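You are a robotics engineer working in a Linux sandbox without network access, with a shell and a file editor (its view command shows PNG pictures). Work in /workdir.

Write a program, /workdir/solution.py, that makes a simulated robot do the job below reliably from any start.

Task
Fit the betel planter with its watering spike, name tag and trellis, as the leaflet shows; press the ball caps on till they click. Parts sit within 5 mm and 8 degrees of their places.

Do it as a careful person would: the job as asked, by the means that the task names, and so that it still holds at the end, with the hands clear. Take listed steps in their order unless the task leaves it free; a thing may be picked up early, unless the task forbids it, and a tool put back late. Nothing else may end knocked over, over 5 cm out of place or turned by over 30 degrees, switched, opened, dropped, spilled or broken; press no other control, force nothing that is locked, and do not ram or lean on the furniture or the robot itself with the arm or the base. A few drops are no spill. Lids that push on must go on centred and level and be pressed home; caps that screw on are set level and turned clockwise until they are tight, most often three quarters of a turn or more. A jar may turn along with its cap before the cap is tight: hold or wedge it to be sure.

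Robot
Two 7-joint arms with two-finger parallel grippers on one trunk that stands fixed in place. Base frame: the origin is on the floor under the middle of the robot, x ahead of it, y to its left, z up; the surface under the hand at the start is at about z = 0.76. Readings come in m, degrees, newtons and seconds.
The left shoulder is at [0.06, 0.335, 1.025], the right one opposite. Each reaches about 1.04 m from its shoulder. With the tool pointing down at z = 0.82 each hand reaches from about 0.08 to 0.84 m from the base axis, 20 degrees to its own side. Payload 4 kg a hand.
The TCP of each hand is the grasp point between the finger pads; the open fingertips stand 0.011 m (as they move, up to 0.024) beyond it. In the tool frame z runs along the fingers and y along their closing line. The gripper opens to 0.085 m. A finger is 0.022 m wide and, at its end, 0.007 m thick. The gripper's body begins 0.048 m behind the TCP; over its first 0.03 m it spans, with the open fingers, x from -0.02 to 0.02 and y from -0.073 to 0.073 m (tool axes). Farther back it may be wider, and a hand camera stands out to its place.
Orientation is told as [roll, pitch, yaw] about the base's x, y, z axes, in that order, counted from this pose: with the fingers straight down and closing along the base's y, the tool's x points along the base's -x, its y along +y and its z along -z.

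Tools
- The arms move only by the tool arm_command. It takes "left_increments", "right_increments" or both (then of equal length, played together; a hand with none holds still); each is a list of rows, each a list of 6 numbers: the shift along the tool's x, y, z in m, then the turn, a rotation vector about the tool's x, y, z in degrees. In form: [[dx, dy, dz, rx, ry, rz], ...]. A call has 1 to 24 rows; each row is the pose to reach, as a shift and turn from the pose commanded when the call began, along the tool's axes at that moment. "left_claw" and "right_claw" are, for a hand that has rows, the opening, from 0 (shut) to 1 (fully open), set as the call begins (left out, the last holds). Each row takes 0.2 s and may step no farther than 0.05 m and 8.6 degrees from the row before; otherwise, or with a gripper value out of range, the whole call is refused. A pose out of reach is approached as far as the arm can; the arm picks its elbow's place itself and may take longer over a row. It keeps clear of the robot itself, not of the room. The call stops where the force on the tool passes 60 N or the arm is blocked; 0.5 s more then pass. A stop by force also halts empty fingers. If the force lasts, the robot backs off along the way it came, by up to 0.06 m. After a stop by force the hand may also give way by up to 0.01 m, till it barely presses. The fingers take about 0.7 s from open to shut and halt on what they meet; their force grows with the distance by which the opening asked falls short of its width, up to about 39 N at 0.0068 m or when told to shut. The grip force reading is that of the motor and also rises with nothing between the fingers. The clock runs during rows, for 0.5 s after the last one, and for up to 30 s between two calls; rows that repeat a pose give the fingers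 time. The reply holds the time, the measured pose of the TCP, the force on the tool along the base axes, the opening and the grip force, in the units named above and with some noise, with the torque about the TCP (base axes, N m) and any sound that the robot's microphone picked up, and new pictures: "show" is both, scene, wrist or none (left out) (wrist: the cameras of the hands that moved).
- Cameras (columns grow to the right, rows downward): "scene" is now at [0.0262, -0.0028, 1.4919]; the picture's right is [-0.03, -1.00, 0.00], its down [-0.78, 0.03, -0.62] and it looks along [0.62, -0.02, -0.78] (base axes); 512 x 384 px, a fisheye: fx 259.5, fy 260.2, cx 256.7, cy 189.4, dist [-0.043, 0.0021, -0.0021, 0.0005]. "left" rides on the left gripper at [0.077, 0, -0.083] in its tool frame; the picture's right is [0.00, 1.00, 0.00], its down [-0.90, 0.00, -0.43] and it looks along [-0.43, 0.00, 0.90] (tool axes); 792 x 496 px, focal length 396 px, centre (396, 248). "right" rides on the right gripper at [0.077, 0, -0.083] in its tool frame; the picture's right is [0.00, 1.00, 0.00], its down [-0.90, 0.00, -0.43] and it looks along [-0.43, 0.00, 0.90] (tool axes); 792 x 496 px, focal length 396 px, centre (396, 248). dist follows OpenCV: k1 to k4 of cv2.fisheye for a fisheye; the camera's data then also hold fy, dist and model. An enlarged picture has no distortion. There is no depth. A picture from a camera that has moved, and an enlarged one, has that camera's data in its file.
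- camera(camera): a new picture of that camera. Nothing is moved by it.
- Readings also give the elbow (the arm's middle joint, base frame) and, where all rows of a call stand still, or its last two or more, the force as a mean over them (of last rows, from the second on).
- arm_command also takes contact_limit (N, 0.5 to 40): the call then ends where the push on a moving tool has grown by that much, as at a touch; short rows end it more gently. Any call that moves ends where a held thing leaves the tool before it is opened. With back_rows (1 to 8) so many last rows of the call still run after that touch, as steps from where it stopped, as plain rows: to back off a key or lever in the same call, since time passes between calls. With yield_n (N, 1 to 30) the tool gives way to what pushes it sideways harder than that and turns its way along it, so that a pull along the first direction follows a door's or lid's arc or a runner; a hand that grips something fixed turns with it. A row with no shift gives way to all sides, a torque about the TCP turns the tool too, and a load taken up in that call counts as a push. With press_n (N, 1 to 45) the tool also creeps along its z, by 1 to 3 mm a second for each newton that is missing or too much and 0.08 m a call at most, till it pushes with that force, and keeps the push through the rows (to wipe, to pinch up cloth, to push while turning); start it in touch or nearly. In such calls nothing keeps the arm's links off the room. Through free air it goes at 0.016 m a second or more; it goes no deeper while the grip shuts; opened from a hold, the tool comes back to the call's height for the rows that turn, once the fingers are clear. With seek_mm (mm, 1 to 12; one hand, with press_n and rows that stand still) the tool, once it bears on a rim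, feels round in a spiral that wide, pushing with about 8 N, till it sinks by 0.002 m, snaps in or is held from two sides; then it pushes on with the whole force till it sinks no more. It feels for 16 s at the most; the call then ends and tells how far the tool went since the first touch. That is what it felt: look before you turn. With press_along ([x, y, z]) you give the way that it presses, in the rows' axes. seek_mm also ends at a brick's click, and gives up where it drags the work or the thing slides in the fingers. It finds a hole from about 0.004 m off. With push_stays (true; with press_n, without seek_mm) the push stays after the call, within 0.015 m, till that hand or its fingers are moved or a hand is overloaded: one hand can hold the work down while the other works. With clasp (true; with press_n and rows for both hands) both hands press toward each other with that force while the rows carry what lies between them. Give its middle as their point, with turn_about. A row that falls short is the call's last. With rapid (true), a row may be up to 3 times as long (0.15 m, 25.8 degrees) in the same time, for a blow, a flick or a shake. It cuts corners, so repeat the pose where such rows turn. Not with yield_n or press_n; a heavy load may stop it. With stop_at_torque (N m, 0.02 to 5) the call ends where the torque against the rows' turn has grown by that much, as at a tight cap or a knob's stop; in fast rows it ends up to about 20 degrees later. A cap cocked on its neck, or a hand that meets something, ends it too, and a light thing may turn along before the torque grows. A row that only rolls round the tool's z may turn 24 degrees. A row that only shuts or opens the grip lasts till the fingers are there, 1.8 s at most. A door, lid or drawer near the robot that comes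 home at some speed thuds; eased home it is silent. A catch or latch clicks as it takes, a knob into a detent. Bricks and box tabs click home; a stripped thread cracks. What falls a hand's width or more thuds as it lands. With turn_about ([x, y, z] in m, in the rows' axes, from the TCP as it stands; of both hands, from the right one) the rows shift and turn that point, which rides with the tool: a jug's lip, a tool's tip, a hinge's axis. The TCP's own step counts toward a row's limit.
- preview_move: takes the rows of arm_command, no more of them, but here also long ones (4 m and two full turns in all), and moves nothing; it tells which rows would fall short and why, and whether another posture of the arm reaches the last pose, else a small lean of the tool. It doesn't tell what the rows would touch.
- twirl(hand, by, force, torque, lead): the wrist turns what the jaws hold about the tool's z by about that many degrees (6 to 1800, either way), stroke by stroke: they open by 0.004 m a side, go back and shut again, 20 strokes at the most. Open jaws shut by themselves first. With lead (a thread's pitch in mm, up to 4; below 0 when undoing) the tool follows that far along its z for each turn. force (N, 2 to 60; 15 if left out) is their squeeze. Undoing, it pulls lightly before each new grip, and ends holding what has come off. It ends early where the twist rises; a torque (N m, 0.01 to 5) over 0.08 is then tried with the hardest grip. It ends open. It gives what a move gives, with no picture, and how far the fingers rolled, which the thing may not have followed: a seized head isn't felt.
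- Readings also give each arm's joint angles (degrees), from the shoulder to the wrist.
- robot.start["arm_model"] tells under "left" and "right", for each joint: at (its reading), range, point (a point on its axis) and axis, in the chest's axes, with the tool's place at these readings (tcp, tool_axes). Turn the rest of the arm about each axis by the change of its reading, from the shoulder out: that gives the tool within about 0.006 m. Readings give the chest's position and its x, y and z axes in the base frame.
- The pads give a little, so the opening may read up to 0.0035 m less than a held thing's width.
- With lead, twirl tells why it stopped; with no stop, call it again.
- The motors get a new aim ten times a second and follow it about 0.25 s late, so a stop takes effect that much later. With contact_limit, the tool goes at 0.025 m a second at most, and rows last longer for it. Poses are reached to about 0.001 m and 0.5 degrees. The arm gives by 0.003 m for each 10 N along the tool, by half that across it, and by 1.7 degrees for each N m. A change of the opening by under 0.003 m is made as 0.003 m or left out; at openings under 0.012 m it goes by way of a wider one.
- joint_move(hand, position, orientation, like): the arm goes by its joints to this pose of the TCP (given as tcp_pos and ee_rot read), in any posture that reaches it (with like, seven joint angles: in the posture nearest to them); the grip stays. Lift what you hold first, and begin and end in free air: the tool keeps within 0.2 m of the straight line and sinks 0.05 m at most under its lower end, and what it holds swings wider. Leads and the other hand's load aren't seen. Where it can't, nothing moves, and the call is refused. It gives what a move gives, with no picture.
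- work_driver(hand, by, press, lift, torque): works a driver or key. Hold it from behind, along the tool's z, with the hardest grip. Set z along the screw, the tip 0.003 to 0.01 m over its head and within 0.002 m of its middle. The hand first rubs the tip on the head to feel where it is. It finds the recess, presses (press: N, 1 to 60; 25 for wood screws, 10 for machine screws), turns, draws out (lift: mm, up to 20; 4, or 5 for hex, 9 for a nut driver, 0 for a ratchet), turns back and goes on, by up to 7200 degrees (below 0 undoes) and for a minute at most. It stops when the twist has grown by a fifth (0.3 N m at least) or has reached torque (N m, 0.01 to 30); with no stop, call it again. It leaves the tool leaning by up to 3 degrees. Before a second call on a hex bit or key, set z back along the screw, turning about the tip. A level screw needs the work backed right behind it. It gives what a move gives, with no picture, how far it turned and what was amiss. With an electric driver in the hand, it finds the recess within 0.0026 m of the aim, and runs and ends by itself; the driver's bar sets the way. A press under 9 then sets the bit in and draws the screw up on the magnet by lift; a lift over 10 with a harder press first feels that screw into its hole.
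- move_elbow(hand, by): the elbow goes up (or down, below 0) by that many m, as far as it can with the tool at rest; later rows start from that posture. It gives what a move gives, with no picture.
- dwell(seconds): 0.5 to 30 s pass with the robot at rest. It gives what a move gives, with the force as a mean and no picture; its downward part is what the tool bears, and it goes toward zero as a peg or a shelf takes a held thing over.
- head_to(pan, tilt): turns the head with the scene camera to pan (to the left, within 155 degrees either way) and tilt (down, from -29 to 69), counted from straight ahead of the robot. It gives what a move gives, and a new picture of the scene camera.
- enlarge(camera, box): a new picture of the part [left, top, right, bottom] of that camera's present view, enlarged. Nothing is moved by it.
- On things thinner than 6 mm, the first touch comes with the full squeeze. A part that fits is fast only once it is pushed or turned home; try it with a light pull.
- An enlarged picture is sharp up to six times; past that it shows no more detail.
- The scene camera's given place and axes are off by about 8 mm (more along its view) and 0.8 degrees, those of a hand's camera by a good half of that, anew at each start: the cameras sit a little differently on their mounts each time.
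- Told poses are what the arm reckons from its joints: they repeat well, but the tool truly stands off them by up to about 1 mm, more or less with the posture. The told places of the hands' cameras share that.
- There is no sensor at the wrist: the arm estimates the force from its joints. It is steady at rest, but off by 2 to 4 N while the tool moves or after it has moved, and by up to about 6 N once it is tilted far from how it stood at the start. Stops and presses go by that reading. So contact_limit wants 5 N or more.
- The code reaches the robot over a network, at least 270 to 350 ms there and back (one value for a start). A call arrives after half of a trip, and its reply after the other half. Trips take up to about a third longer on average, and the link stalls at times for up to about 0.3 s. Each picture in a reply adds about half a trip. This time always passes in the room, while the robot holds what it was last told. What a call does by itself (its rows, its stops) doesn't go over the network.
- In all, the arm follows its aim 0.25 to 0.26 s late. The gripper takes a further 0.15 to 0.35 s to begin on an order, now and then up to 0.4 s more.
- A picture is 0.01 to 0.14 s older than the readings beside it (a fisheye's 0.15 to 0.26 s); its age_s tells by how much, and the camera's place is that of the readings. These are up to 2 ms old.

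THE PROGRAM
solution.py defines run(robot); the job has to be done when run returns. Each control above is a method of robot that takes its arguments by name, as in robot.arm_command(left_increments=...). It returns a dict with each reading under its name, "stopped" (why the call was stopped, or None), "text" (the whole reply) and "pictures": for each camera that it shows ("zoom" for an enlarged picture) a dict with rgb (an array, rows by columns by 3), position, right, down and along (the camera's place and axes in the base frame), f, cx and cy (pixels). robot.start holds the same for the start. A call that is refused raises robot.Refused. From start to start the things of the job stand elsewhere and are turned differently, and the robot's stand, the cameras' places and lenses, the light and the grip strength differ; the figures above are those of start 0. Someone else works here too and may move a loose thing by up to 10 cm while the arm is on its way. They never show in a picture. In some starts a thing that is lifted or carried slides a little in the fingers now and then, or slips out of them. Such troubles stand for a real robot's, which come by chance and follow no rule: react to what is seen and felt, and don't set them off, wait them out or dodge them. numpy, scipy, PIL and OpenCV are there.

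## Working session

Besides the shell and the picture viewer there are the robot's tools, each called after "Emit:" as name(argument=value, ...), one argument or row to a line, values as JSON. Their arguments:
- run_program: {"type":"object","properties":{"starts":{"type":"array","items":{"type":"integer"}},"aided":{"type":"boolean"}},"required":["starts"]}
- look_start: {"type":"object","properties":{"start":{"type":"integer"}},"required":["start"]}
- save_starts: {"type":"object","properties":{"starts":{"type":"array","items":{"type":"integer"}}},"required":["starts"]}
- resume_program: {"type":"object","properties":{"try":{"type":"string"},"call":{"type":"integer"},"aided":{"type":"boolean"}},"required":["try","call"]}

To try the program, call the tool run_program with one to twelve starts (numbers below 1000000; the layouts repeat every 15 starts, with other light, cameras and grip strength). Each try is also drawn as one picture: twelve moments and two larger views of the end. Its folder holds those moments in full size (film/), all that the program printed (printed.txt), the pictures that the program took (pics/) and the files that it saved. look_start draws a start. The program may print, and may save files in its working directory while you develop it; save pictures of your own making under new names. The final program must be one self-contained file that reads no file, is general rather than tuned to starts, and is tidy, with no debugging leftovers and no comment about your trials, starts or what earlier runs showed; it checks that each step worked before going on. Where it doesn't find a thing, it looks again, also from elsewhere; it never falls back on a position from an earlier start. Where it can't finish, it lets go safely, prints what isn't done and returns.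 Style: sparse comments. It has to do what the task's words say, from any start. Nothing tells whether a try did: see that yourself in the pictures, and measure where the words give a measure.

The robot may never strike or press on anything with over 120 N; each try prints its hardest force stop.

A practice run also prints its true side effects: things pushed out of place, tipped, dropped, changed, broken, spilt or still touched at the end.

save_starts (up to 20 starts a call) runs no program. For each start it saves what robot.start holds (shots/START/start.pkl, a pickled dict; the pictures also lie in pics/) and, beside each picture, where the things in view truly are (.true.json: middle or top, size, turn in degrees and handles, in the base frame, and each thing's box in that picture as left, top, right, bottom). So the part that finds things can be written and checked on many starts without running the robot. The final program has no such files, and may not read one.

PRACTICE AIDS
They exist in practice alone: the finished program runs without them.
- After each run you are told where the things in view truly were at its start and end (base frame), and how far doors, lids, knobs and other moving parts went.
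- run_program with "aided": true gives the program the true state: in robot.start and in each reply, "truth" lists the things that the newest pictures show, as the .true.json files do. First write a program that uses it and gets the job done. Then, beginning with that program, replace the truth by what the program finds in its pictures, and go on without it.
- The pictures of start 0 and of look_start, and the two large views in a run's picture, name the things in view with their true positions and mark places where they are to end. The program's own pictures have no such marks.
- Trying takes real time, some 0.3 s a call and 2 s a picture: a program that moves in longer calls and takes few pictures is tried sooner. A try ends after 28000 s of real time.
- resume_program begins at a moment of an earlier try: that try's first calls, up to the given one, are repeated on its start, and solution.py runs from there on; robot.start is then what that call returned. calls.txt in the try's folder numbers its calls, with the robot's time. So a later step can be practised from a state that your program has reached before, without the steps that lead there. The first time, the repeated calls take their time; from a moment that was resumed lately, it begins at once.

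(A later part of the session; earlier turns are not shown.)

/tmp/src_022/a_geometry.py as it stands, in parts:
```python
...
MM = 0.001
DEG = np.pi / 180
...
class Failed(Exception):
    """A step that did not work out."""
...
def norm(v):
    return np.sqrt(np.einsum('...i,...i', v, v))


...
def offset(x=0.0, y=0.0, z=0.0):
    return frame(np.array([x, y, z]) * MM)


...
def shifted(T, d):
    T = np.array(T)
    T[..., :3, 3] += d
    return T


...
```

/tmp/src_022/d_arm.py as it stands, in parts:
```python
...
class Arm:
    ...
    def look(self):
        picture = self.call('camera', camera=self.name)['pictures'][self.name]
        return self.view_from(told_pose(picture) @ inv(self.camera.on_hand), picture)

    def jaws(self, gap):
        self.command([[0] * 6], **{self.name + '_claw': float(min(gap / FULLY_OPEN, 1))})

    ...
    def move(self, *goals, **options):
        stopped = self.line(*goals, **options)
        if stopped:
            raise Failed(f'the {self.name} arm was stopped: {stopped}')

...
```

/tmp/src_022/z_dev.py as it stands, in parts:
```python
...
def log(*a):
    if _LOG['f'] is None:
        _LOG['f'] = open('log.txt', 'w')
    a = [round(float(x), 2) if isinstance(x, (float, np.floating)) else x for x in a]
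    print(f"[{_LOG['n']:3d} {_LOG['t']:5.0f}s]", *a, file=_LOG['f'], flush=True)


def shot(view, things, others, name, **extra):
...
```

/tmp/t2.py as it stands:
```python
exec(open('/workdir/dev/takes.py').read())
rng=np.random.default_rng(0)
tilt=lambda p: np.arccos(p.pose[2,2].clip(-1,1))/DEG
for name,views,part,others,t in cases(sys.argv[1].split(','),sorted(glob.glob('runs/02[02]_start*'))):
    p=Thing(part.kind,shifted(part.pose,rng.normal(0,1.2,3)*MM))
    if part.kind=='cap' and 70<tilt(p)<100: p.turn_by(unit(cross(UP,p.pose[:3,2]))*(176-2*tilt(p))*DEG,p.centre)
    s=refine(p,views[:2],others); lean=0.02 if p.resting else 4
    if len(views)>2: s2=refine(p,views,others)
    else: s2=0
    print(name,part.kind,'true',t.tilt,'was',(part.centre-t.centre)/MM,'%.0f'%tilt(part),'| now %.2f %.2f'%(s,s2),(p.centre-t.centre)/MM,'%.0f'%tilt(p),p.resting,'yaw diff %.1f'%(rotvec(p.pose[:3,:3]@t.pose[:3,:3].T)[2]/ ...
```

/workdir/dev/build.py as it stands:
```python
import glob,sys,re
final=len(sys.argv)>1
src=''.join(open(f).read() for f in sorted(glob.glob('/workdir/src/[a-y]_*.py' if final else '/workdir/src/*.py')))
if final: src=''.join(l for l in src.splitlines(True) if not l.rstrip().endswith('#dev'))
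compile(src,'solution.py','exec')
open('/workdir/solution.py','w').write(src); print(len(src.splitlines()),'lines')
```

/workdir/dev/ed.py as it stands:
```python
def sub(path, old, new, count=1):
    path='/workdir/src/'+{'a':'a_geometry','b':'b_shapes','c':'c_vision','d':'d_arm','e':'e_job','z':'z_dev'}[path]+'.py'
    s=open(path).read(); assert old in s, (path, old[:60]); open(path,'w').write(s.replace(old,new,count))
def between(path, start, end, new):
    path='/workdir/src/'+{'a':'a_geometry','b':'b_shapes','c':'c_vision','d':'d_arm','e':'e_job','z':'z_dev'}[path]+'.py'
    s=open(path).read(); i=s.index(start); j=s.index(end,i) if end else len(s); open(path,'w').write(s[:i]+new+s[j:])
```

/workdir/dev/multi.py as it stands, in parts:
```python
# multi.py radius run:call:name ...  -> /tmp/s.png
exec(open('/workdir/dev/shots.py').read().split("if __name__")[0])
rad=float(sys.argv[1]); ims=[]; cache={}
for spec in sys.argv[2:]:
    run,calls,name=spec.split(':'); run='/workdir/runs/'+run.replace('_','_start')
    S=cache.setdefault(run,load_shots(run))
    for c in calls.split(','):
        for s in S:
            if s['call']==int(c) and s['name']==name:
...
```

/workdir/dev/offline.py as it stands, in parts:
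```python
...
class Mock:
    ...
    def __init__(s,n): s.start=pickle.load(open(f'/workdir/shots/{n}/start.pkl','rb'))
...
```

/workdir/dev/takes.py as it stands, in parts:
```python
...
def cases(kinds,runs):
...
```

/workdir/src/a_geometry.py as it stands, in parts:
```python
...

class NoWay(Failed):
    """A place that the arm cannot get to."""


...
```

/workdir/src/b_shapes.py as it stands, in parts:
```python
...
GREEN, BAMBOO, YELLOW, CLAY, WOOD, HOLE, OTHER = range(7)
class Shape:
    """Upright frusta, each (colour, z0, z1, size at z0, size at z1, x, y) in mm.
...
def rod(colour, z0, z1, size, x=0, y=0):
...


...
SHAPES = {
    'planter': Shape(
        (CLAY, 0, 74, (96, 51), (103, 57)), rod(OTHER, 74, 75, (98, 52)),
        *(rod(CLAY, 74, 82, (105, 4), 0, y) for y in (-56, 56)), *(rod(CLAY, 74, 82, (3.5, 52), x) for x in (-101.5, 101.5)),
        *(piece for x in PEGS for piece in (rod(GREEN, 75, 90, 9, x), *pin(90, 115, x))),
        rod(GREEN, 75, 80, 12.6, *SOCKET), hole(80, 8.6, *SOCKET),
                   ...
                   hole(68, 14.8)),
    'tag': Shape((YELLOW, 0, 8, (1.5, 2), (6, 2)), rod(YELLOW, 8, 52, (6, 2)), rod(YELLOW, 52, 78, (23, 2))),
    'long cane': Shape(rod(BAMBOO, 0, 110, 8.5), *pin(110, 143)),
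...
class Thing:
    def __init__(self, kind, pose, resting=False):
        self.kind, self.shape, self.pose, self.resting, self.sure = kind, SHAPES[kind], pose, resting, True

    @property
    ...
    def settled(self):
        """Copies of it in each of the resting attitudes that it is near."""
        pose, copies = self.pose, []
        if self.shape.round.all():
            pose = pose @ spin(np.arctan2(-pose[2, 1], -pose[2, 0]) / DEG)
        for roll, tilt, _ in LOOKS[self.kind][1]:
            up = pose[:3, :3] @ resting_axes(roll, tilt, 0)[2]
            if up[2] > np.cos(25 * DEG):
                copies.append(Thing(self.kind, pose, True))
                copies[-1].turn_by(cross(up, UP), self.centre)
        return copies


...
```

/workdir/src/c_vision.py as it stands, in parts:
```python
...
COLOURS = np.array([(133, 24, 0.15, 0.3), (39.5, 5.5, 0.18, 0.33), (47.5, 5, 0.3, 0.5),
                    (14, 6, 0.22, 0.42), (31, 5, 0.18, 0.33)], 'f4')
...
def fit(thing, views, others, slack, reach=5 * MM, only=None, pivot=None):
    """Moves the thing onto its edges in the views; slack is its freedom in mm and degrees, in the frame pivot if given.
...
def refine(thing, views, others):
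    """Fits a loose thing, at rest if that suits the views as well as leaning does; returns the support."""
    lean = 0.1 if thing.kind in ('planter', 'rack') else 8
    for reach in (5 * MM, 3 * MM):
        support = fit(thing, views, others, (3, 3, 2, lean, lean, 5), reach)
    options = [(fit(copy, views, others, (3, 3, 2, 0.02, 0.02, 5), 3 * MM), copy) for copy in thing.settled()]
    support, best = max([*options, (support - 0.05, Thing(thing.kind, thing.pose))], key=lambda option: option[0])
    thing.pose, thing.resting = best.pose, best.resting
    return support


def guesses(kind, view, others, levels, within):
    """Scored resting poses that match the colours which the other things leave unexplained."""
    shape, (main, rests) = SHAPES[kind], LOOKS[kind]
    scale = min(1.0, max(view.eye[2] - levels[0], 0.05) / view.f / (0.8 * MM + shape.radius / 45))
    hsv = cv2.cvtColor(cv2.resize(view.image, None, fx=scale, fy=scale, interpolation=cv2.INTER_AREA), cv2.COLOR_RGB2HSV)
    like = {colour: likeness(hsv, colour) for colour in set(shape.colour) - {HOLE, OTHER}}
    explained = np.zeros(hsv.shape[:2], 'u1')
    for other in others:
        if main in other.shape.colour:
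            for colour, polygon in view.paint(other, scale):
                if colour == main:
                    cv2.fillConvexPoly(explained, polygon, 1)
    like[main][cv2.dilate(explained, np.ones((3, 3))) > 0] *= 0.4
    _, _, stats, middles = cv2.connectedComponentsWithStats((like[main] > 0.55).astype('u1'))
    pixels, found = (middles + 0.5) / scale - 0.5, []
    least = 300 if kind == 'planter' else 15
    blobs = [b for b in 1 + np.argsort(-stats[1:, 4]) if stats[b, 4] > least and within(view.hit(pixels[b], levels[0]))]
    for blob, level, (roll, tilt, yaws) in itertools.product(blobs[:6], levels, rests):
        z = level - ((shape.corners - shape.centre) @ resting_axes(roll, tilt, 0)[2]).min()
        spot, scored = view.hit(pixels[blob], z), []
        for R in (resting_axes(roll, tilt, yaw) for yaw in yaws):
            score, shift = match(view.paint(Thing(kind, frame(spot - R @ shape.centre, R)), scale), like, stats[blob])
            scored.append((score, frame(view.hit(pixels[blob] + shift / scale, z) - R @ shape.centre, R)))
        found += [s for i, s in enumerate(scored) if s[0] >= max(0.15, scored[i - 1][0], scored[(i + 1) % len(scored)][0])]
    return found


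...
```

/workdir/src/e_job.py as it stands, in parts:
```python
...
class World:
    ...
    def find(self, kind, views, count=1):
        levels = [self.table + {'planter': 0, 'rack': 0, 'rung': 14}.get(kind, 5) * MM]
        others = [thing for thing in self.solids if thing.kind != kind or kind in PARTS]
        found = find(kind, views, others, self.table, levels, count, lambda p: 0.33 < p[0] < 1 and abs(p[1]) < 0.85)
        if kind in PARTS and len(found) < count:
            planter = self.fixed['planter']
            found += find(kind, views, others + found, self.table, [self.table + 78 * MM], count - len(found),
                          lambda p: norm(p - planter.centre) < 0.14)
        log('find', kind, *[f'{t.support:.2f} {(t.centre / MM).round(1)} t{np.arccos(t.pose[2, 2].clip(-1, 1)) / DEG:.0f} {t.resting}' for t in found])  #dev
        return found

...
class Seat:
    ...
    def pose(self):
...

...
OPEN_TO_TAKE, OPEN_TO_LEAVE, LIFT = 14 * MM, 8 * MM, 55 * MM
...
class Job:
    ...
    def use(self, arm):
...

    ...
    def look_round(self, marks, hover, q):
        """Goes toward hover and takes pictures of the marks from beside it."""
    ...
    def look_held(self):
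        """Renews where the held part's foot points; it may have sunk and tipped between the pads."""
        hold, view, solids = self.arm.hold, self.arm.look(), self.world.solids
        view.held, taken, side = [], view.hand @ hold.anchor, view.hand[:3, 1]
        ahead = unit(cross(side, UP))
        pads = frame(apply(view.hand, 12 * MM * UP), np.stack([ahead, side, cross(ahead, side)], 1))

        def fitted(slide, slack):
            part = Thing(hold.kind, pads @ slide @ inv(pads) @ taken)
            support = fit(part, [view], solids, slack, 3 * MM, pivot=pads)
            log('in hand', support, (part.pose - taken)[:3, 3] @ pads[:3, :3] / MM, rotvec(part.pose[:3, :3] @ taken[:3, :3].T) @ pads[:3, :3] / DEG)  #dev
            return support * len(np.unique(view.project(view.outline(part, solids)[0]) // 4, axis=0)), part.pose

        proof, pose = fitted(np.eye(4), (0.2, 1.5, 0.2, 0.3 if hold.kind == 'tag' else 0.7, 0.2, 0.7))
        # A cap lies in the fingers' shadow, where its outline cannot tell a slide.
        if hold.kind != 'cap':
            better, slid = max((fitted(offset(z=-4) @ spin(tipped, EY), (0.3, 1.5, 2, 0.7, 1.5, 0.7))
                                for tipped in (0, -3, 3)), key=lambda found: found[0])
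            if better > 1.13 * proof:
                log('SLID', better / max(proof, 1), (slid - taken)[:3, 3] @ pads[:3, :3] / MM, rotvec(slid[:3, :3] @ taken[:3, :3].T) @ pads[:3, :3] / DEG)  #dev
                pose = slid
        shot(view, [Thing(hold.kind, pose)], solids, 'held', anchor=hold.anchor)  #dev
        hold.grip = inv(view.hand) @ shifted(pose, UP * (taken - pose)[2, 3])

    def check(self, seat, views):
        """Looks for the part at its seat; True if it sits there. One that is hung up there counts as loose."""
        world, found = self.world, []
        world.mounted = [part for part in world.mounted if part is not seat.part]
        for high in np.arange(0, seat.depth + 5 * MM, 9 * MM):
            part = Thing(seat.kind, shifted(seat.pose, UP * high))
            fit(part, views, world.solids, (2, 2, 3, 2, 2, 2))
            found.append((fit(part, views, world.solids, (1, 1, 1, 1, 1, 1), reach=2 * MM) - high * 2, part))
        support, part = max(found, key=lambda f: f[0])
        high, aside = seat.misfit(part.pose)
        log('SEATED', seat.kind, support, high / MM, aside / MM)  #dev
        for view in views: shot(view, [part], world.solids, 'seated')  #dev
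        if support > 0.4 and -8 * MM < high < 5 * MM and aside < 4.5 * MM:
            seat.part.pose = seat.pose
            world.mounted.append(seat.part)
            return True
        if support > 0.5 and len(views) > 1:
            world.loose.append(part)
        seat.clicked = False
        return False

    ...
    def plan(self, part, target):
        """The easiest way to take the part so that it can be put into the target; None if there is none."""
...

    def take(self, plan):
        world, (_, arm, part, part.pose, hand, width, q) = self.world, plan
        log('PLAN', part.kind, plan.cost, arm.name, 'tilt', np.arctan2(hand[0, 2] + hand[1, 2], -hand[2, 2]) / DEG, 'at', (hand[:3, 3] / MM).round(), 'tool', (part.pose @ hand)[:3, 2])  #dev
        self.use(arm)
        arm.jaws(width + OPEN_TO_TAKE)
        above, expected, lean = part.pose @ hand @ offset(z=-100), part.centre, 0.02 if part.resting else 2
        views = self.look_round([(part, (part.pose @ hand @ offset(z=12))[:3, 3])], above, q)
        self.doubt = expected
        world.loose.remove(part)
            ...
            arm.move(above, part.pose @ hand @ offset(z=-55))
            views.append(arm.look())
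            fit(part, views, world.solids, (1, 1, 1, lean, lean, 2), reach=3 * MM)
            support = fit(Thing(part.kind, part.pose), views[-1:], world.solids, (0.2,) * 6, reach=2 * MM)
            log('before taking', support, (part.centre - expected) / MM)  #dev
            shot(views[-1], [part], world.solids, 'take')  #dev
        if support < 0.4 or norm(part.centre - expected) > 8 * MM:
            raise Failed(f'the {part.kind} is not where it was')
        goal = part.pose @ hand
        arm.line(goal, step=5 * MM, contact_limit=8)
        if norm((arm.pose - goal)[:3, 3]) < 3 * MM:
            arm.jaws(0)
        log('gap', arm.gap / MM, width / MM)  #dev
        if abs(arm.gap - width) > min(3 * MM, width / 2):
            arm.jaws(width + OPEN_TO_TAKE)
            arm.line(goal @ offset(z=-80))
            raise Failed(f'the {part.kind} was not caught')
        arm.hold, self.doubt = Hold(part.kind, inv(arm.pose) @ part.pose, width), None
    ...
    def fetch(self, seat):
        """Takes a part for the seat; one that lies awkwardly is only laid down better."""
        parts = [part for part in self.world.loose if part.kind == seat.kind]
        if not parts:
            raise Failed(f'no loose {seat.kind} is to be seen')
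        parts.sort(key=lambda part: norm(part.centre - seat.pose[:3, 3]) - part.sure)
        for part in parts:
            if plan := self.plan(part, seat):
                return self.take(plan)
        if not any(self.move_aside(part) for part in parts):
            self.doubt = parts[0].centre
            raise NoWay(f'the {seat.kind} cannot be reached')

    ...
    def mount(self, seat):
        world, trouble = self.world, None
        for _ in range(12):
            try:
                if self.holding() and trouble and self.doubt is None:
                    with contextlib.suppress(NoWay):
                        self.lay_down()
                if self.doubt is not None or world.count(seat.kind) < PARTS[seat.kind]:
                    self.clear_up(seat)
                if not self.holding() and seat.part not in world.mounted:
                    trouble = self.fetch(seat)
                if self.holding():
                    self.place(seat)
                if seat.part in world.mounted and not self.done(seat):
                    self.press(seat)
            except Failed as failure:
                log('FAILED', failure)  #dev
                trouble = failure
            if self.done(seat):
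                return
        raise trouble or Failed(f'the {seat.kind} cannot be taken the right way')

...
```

```bash
cd /workdir && sed -i '1s/$/\n/' src/e_job.py && cat > /tmp/t3.py <<'E'
exec(open('/workdir/dev/takes.py').read())
C=[c for c in cases(['tag'],sorted(glob.glob('runs/02[02]_start*'))) if len(c[1])==3]
for col in [(47.5,5,.3,.5),(47.5,5,.2,.35),(47.5,6,.15,.3),(47.5,6,.2,.35),(47,7,.17,.3),(47,7,.13,.25)]:
    COLOURS[2]=col; E=[]; rng=np.random.default_rng(0)
    for name,views,part,others,t in C:
      for k in range(2):
        p=Thing(part.kind,shifted(t.pose,rng.normal(0,1.5,3)*MM))
        s=refine(p,views[:2],others); s2=refine(p,views,others)
        E.append([*((p.centre-t.centre)@t.pose[:3,:3]/MM),s,s2,p.resting])
    E=np.array(E); print(col,'mean',E.mean(0),'sd',E.std(0),'max',np.abs(E).max(0)[:3],'min',E.min(0)[3:])
E
python /tmp/t3.py; python dev/multi.py 0.06 022_2:58,60:take 022_13:59,61:take 022_11:64,66:take
```

```text
(47.5, 5, 0.3, 0.5) mean [ 0.07  0.02 -1.47  0.68  0.76  1.  ] sd [0.89 0.5  1.17 0.05 0.04 0.  ] max [2.37 1.   4.71] min [0.61 0.64 1.  ]
(47.5, 5, 0.2, 0.35) mean [ 0.05  0.01 -1.32  0.78  0.83  1.  ] sd [0.85 0.5  1.21 0.03 0.03 0.  ] max [2.23 0.99 4.7 ] min [0.72 0.77 1.  ]
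(47.5, 6, 0.15, 0.3) mean [ 0.    0.01 -1.23  0.83  0.86  1.  ] sd [0.86 0.5  1.24 0.03 0.03 0.  ] max [2.34 0.99 4.51] min [0.74 0.82 1.  ]
(47.5, 6, 0.2, 0.35) mean [ 0.03  0.01 -1.3   0.79  0.84  1.  ] sd [0.85 0.5  1.21 0.03 0.03 0.  ] max [2.24 0.99 4.62] min [0.73 0.78 1.  ]
(47, 7, 0.17, 0.3) mean [-0.    0.02 -1.22  0.82  0.86  1.  ] sd [0.87 0.49 1.22 0.03 0.03 0.  ] max [2.33 1.   4.44] min [0.74 0.8  1.  ]
(47, 7, 0.13, 0.25) mean [-0.01  0.02 -1.11  0.84  0.87  1.  ] sd [0.85 0.49 1.19 0.03 0.03 0.  ] max [2.27 1.   4.15] min [0.77 0.83 1.  ]
```

View /tmp/s.png

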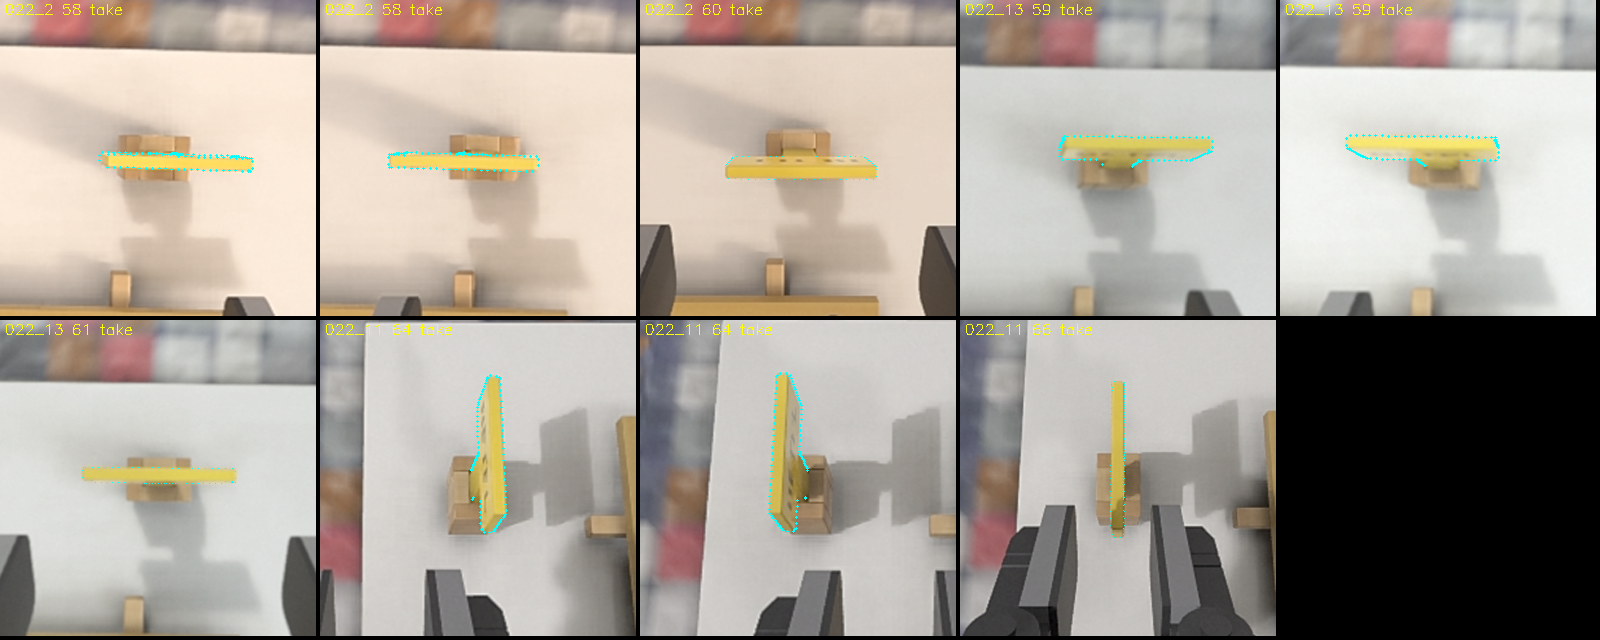

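```bash
cd /workdir && cat > /tmp/t3.py <<'E'
exec(open('/workdir/dev/takes.py').read())
COLOURS[2]=(47.5,5.5,.18,.33)
for w,th in [(23,2),(22.6,2),(22.6,1.8),(23,1.8),(22.3,1.8)]:
    SHAPES['tag']=Shape((YELLOW, 0, 8, (1.5, th), (6, th)), rod(YELLOW, 8, 52, (6, th)), rod(YELLOW, 52, 78, (w, th)))
    C=[c for c in cases(['tag'],sorted(glob.glob('runs/02[02]_start*'))) if len(c[1])==3]
    E=[]; rng=np.random.default_rng(0)
    for name,views,part,others,t in C:
        p=Thing(part.kind,shifted(t.pose,rng.normal(0,1.5,3)*MM))
        s=refine(p,views[:2],others); s2=refine(p,views,others)
        E.append([*((p.centre-t.centre)@t.pose[:3,:3]/MM),s,s2,p.resting])
    E=np.array(E); print(w,th,'mean',E.mean(0),'sd',E.std(0),'max',np.abs(E).max(0)[:3],'min',E.min(0)[3:])
E
python /tmp/t3.py;  python /tmp/t2.py "rung,long cane,short cane,spike" | awk '{print}' | grep -E "<<<<|False" ; python - <<'E'
exec(open('/workdir/dev/takes.py').read())
for k in ['rung','long cane','short cane','spike']:
    E=[]
    for name,views,part,others,t in cases([k],sorted(glob.glob('runs/02[02]_start*'))):
        p=Thing(k,part.pose); refine(p,views[:2],others); refine(p,views,others)
        E.append([*(part.centre-t.centre)/MM,*(p.centre-t.centre)/MM])
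    E=np.array(E); print(k,len(E),E.mean(0),E.std(0),np.abs(E).max(0))
E
```

```text
23 2 mean [ 0.02  0.01 -1.28  0.8   0.85  1.  ] sd [0.87 0.5  1.25 0.03 0.03 0.  ] max [2.32 0.99 4.71] min [0.73 0.8  1.  ]
22.6 2 mean [-0.12  0.02 -1.    0.81  0.86  1.  ] sd [0.88 0.5  1.3  0.03 0.03 0.  ] max [2.48 0.98 4.68] min [0.74 0.81 1.  ]
22.6 1.8 mean [-0.17  0.06 -0.19  0.83  0.85  1.  ] sd [0.87 0.49 1.05 0.03 0.02 0.  ] max [2.47 1.09 2.84] min [0.75 0.81 1.  ]
23 1.8 mean [-0.04  0.04 -0.43  0.82  0.84  1.  ] sd [0.86 0.48 1.08 0.03 0.03 0.  ] max [2.37 1.08 3.13] min [0.74 0.78 1.  ]
22.3 1.8 mean [-0.29  0.07 -0.15  0.81  0.84  1.  ] sd [0.94 0.49 1.21 0.03 0.03 0.  ] max [2.77 1.09 3.28] min [0.75 0.8  1.  ]
rung 30 [ 0.13  0.14 -0.25  0.13  0.14 -0.25] [0.78 0.73 0.45 0.78 0.73 0.45] [1.54 1.3  1.37 1.54 1.3  1.37]
long cane 30 [ 0.02 -0.1   0.4   0.01 -0.09  0.38] [0.62 0.49 0.4  0.63 0.49 0.45] [1.56 1.21 1.26 1.57 1.19 1.43]
short cane 32 [0.08 0.06 0.45 0.08 0.05 0.43] [0.6  0.55 0.53 0.6  0.56 0.55] [1.61 1.83 1.38 1.58 1.87 1.26]
spike 16 [-0.08 -0.12 -0.06 -0.08 -0.12 -0.07] [0.66 1.   0.65 0.66 1.   0.65] [1.63 2.78 1.83 1.63 2.78 1.83]
```

```bash
cd /workdir && python - <<'E'
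exec(open('dev/ed.py').read())
sub('b',"Shape((YELLOW, 0, 8, (1.5, 2), (6, 2)), rod(YELLOW, 8, 52, (6, 2)), rod(YELLOW, 52, 78, (23, 2)))","Shape((YELLOW, 0, 8, (1.5, 1.8), (6, 1.8)), rod(YELLOW, 8, 52, (6, 1.8)), rod(YELLOW, 52, 78, (22.8, 1.8)))")
sub('c',"(47.5, 5, 0.3, 0.5)","(47.5, 5.5, 0.2, 0.35)")
sub('b',"copies.append(Thing(self.kind, pose, True))","copies.append(Thing(self.kind, self.pose))")
sub('b',"""    def __init__(self, kind, pose, resting=False):
        self.kind, self.shape, self.pose, self.resting, self.sure = kind, SHAPES[kind], pose, resting, True
""","""    def __init__(self, kind, pose):
        self.kind, self.shape, self.pose, self.sure = kind, SHAPES[kind], pose, True
""")
between('c',"    options = [(fit(copy","\n\ndef guesses","""    options = [(fit(copy, views, others, (3, 3, 2, 0.02, 0.02, 5), 3 * MM), copy.pose) for copy in thing.settled()]
    support, thing.pose = max([*options, (support - 0.05, thing.pose)], key=lambda option: option[0])
    return support
""")
sub('e'," {t.resting}","")
between('e',"    def take(self, plan):","        goal = part.pose @ hand\n","""    def confirm(self, plan, views):
        \"\"\"Renews the pose of the part that is about to be taken; it has to lie much as planned.\"\"\"
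        part, planned = plan.part, Thing(plan.part.kind, plan.pose)
        others = [thing for thing in self.world.solids if thing is not part]
        refine(part, views, others)
        support = fit(Thing(part.kind, part.pose), views[-1:], others, (0.2,) * 6, reach=2 * MM)
        log('before taking', support, (part.centre - planned.centre) / MM, np.arccos(part.pose[2, 2].clip(-1, 1)) / DEG)  #dev
        for view in views[-1:] if len(views) > 2 else views: shot(view, [part], others, 'take')  #dev
        if support < 0.4:
            self.world.loose.remove(part)
            self.doubt = planned.centre
            raise Failed(f'the {part.kind} is not where it was')
        part.sure |= support > 0.6
        if norm(part.centre - planned.centre) > 8 * MM or norm(part.pose[2, :3] - plan.pose[2, :3]) > 8 * DEG:
            raise Failed(f'the {part.kind} lies otherwise than was thought')

    def take(self, plan):
        _, arm, part, part.pose, hand, width, q = plan
        log('PLAN', part.kind, plan.cost, arm.name, 'tilt', np.arctan2(hand[0, 2] + hand[1, 2], -hand[2, 2]) / DEG, 'at', (hand[:3, 3] / MM).round(), 'tool', (part.pose @ hand)[:3, 2])  #dev
        self.use(arm)
        arm.jaws(width + OPEN_TO_TAKE)
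        above = part.pose @ hand @ offset(z=-100)
        views = self.look_round([(part, (part.pose @ hand @ offset(z=12))[:3, 3])], above, q)
        self.confirm(plan, views)
        arm.move(above, part.pose @ hand @ offset(z=-55))
        self.confirm(plan, [*views, arm.look()])
        self.world.loose.remove(part)
        self.doubt = part.centre
""")
sub('e',"""        # A cap lies in the fingers' shadow, where its outline cannot tell a slide.
        if hold.kind != 'cap':
""","""        # A cap lies in the fingers' shadow and a tag is seen edge on: their outlines cannot tell a slide.
        if hold.kind not in ('cap', 'tag'):
""")
sub('e',"        if support > 0.5 and len(views) > 1:\n","        if support > 0.3 and len(views) > 1 and refine(part, views, world.solids) > 0.5:\n")
sub('e',"            raise Failed(f'no loose {seat.kind} is to be seen')","            raise Lost(f'no loose {seat.kind} is to be seen')")
sub('a','''class NoWay(Failed):''','''class Lost(Failed):
    """A part that is nowhere to be seen."""


class NoWay(Failed):''')
sub('e',"""                log('FAILED', failure)  #dev
""","""                log('FAILED', failure)  #dev
                if isinstance(failure, Lost) and isinstance(trouble, Lost):
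                    raise
""")
E
grep -n "resting\b" src/*.py | grep -v '"""' ; python dev/build.py; python -c "import solution"; cat dev/offline.py | head -40
```

```text
1605 lines
import os,json,warnings; warnings.simplefilter('ignore')
exec(open('/workdir/dev/load.py').read())
class Mock:
    class Refused(Exception): pass
    def __init__(s,n): s.start=pickle.load(open(f'/workdir/shots/{n}/start.pkl','rb'))
def setq(arm,q):
    T=arm.chain.forward(q[None])[0][0]; arm.reply=dict(arm.reply); arm.reply[arm.name+'_joint angles']=list(q/DEG); arm.reply[arm.name+'_tcp_pos']=T[:3,3]
    arm.reply[arm.name+'_ee_rot']=Rotation.from_matrix(T[:3,:3]@FINGERS_DOWN).as_euler('xyz',degrees=True); arm.aim=T
Arm.hop=lambda s,goal,q:setq(s,q)
def _line(s,*goals,**k):
    for g in goals: setq(s,s.posture(g,s.q))
Arm.line=_line
def _jaws(s,g): s.reply=dict(s.reply); s.reply[s.name+'_finger_gap']=g
Arm.jaws=_jaws
def build(n):
    truth={}
    for f in glob.glob(f'/workdir/shots/{n}/pics/*.true.json'):
        for t in json.load(open(f))['things']: truth[(t['name'],tuple(t['centre']))]=t
    if os.path.exists(f'/workdir/runs/014_start{n}/log.pkl'):
        for r in pickle.load(open(f'/workdir/runs/014_start{n}/log.pkl','rb')):
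            for t in r['truth']:
                if not any(k[0]==t['name'] and norm(np.array(k[1])-t['centre'])<.02 for k in truth): truth[(t['name'],tuple(t['centre']))]=t
    truth=list(truth.values()); job=Job(Mock(n)); w=job.world
    for t in true_things(truth):
        if t.kind in PARTS: t.settled(); w.loose.append(t)
        else: w.fixed[t.kind]=t
    w.gone=lambda *a:False; w.find=lambda *a:[]; w.take_stock([])
    p=w.fixed['planter'].pose[:3,3]
    w.keep_out={'leaflet':Thing('leaflet',frame(p+0.18*EX)@spin(30,EY)),'clutter':Thing('clutter',frame((max(p[0]+.3,.95),0,.76)))}
    for a in job.arms: setq(a,np.radians([-58,1,-13,95,1,78,-10]))
    planter=w.fixed['planter']
    far_first = sorted(PEGS, key=lambda x: -x * planter.pose[0, 0])
    lower = [Seat('long cane', 25, (planter, (x, 0, 115))) for x in far_first]
    joints = [(seat.part, (0, 0, 143)) for seat in lower]
    upper = [Seat('short cane', 25, joint) for joint in joints]
    tips = [(seat.part, (0, 0, 89)) for seat in upper]
    job.seats = [Seat('spike', 35, (planter, (*SOCKET, 80))), Seat('tag', 40.5, (planter, (*SLOT, 80.5))),*lower, Seat('rung', 33, *joints), *upper, Seat('rung', 19, *tips),*(Seat('cap', 11, tip) for tip in tips)]
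    return job
def sim(job,seat):
    w=job.world; t0=time.time(); msg=''
```

```bash
cd /workdir && python dev/build.py && python -c "import solution" && grep -n "def confirm" -A50 src/e_job.py | grep -v '#dev' | cut -c1-140
```

```text
1605 lines
373:    def confirm(self, plan, views):
374-        """Renews the pose of the part that is about to be taken; it has to lie much as planned."""
375-        part, planned = plan.part, Thing(plan.part.kind, plan.pose)
376-        others = [thing for thing in self.world.solids if thing is not part]
377-        refine(part, views, others)
378-        support = fit(Thing(part.kind, part.pose), views[-1:], others, (0.2,) * 6, reach=2 * MM)
381-        if support < 0.4:
382-            self.world.loose.remove(part)
383-            self.doubt = planned.centre
384-            raise Failed(f'the {part.kind} is not where it was')
385-        part.sure |= support > 0.6
386-        if norm(part.centre - planned.centre) > 8 * MM or norm(part.pose[2, :3] - plan.pose[2, :3]) > 8 * DEG:
387-            raise Failed(f'the {part.kind} lies otherwise than was thought')
388-
389-    def take(self, plan):
390-        _, arm, part, part.pose, hand, width, q = plan
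392-        self.use(arm)
393-        arm.jaws(width + OPEN_TO_TAKE)
394-        above = part.pose @ hand @ offset(z=-100)
395-        views = self.look_round([(part, (part.pose @ hand @ offset(z=12))[:3, 3])], above, q)
396-        self.confirm(plan, views)
397-        arm.move(above, part.pose @ hand @ offset(z=-55))
398-        self.confirm(plan, [*views, arm.look()])
399-        self.world.loose.remove(part)
400-        self.doubt = part.centre
401-        goal = part.pose @ hand
402-        arm.line(goal, step=5 * MM, contact_limit=8)
403-        if norm((arm.pose - goal)[:3, 3]) < 3 * MM:
404-            arm.jaws(0)
406-        if abs(arm.gap - width) > min(3 * MM, width / 2):
407-            arm.jaws(width + OPEN_TO_TAKE)
408-            arm.line(goal @ offset(z=-80))
409-            raise Failed(f'the {part.kind} was not caught')
410-        arm.hold, self.doubt = Hold(part.kind, inv(arm.pose) @ part.pose, width), None
411-        arm.move(shifted(goal, UP * LIFT), step=0.012)
412-
413-    def laybys(self, kind, near):
414-        for margin in (0.05, 0.02):
415-            spots = sorted(self.world.free_spots(SHAPES[kind].radius + margin), key=lambda spot: norm(spot - near))
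416-            yield from (Layby(kind, spot) for spot in spots[:4:3])
417-
418-    def move_aside(self, part):
419-        """Lays the part down where it is free and easy to take; False if there is no way to."""
420-        for layby in self.laybys(part.kind, part.centre):
421-            if plan := self.plan(part, layby):
422-                self.take(plan)
423-                self.lay_down([layby])
```

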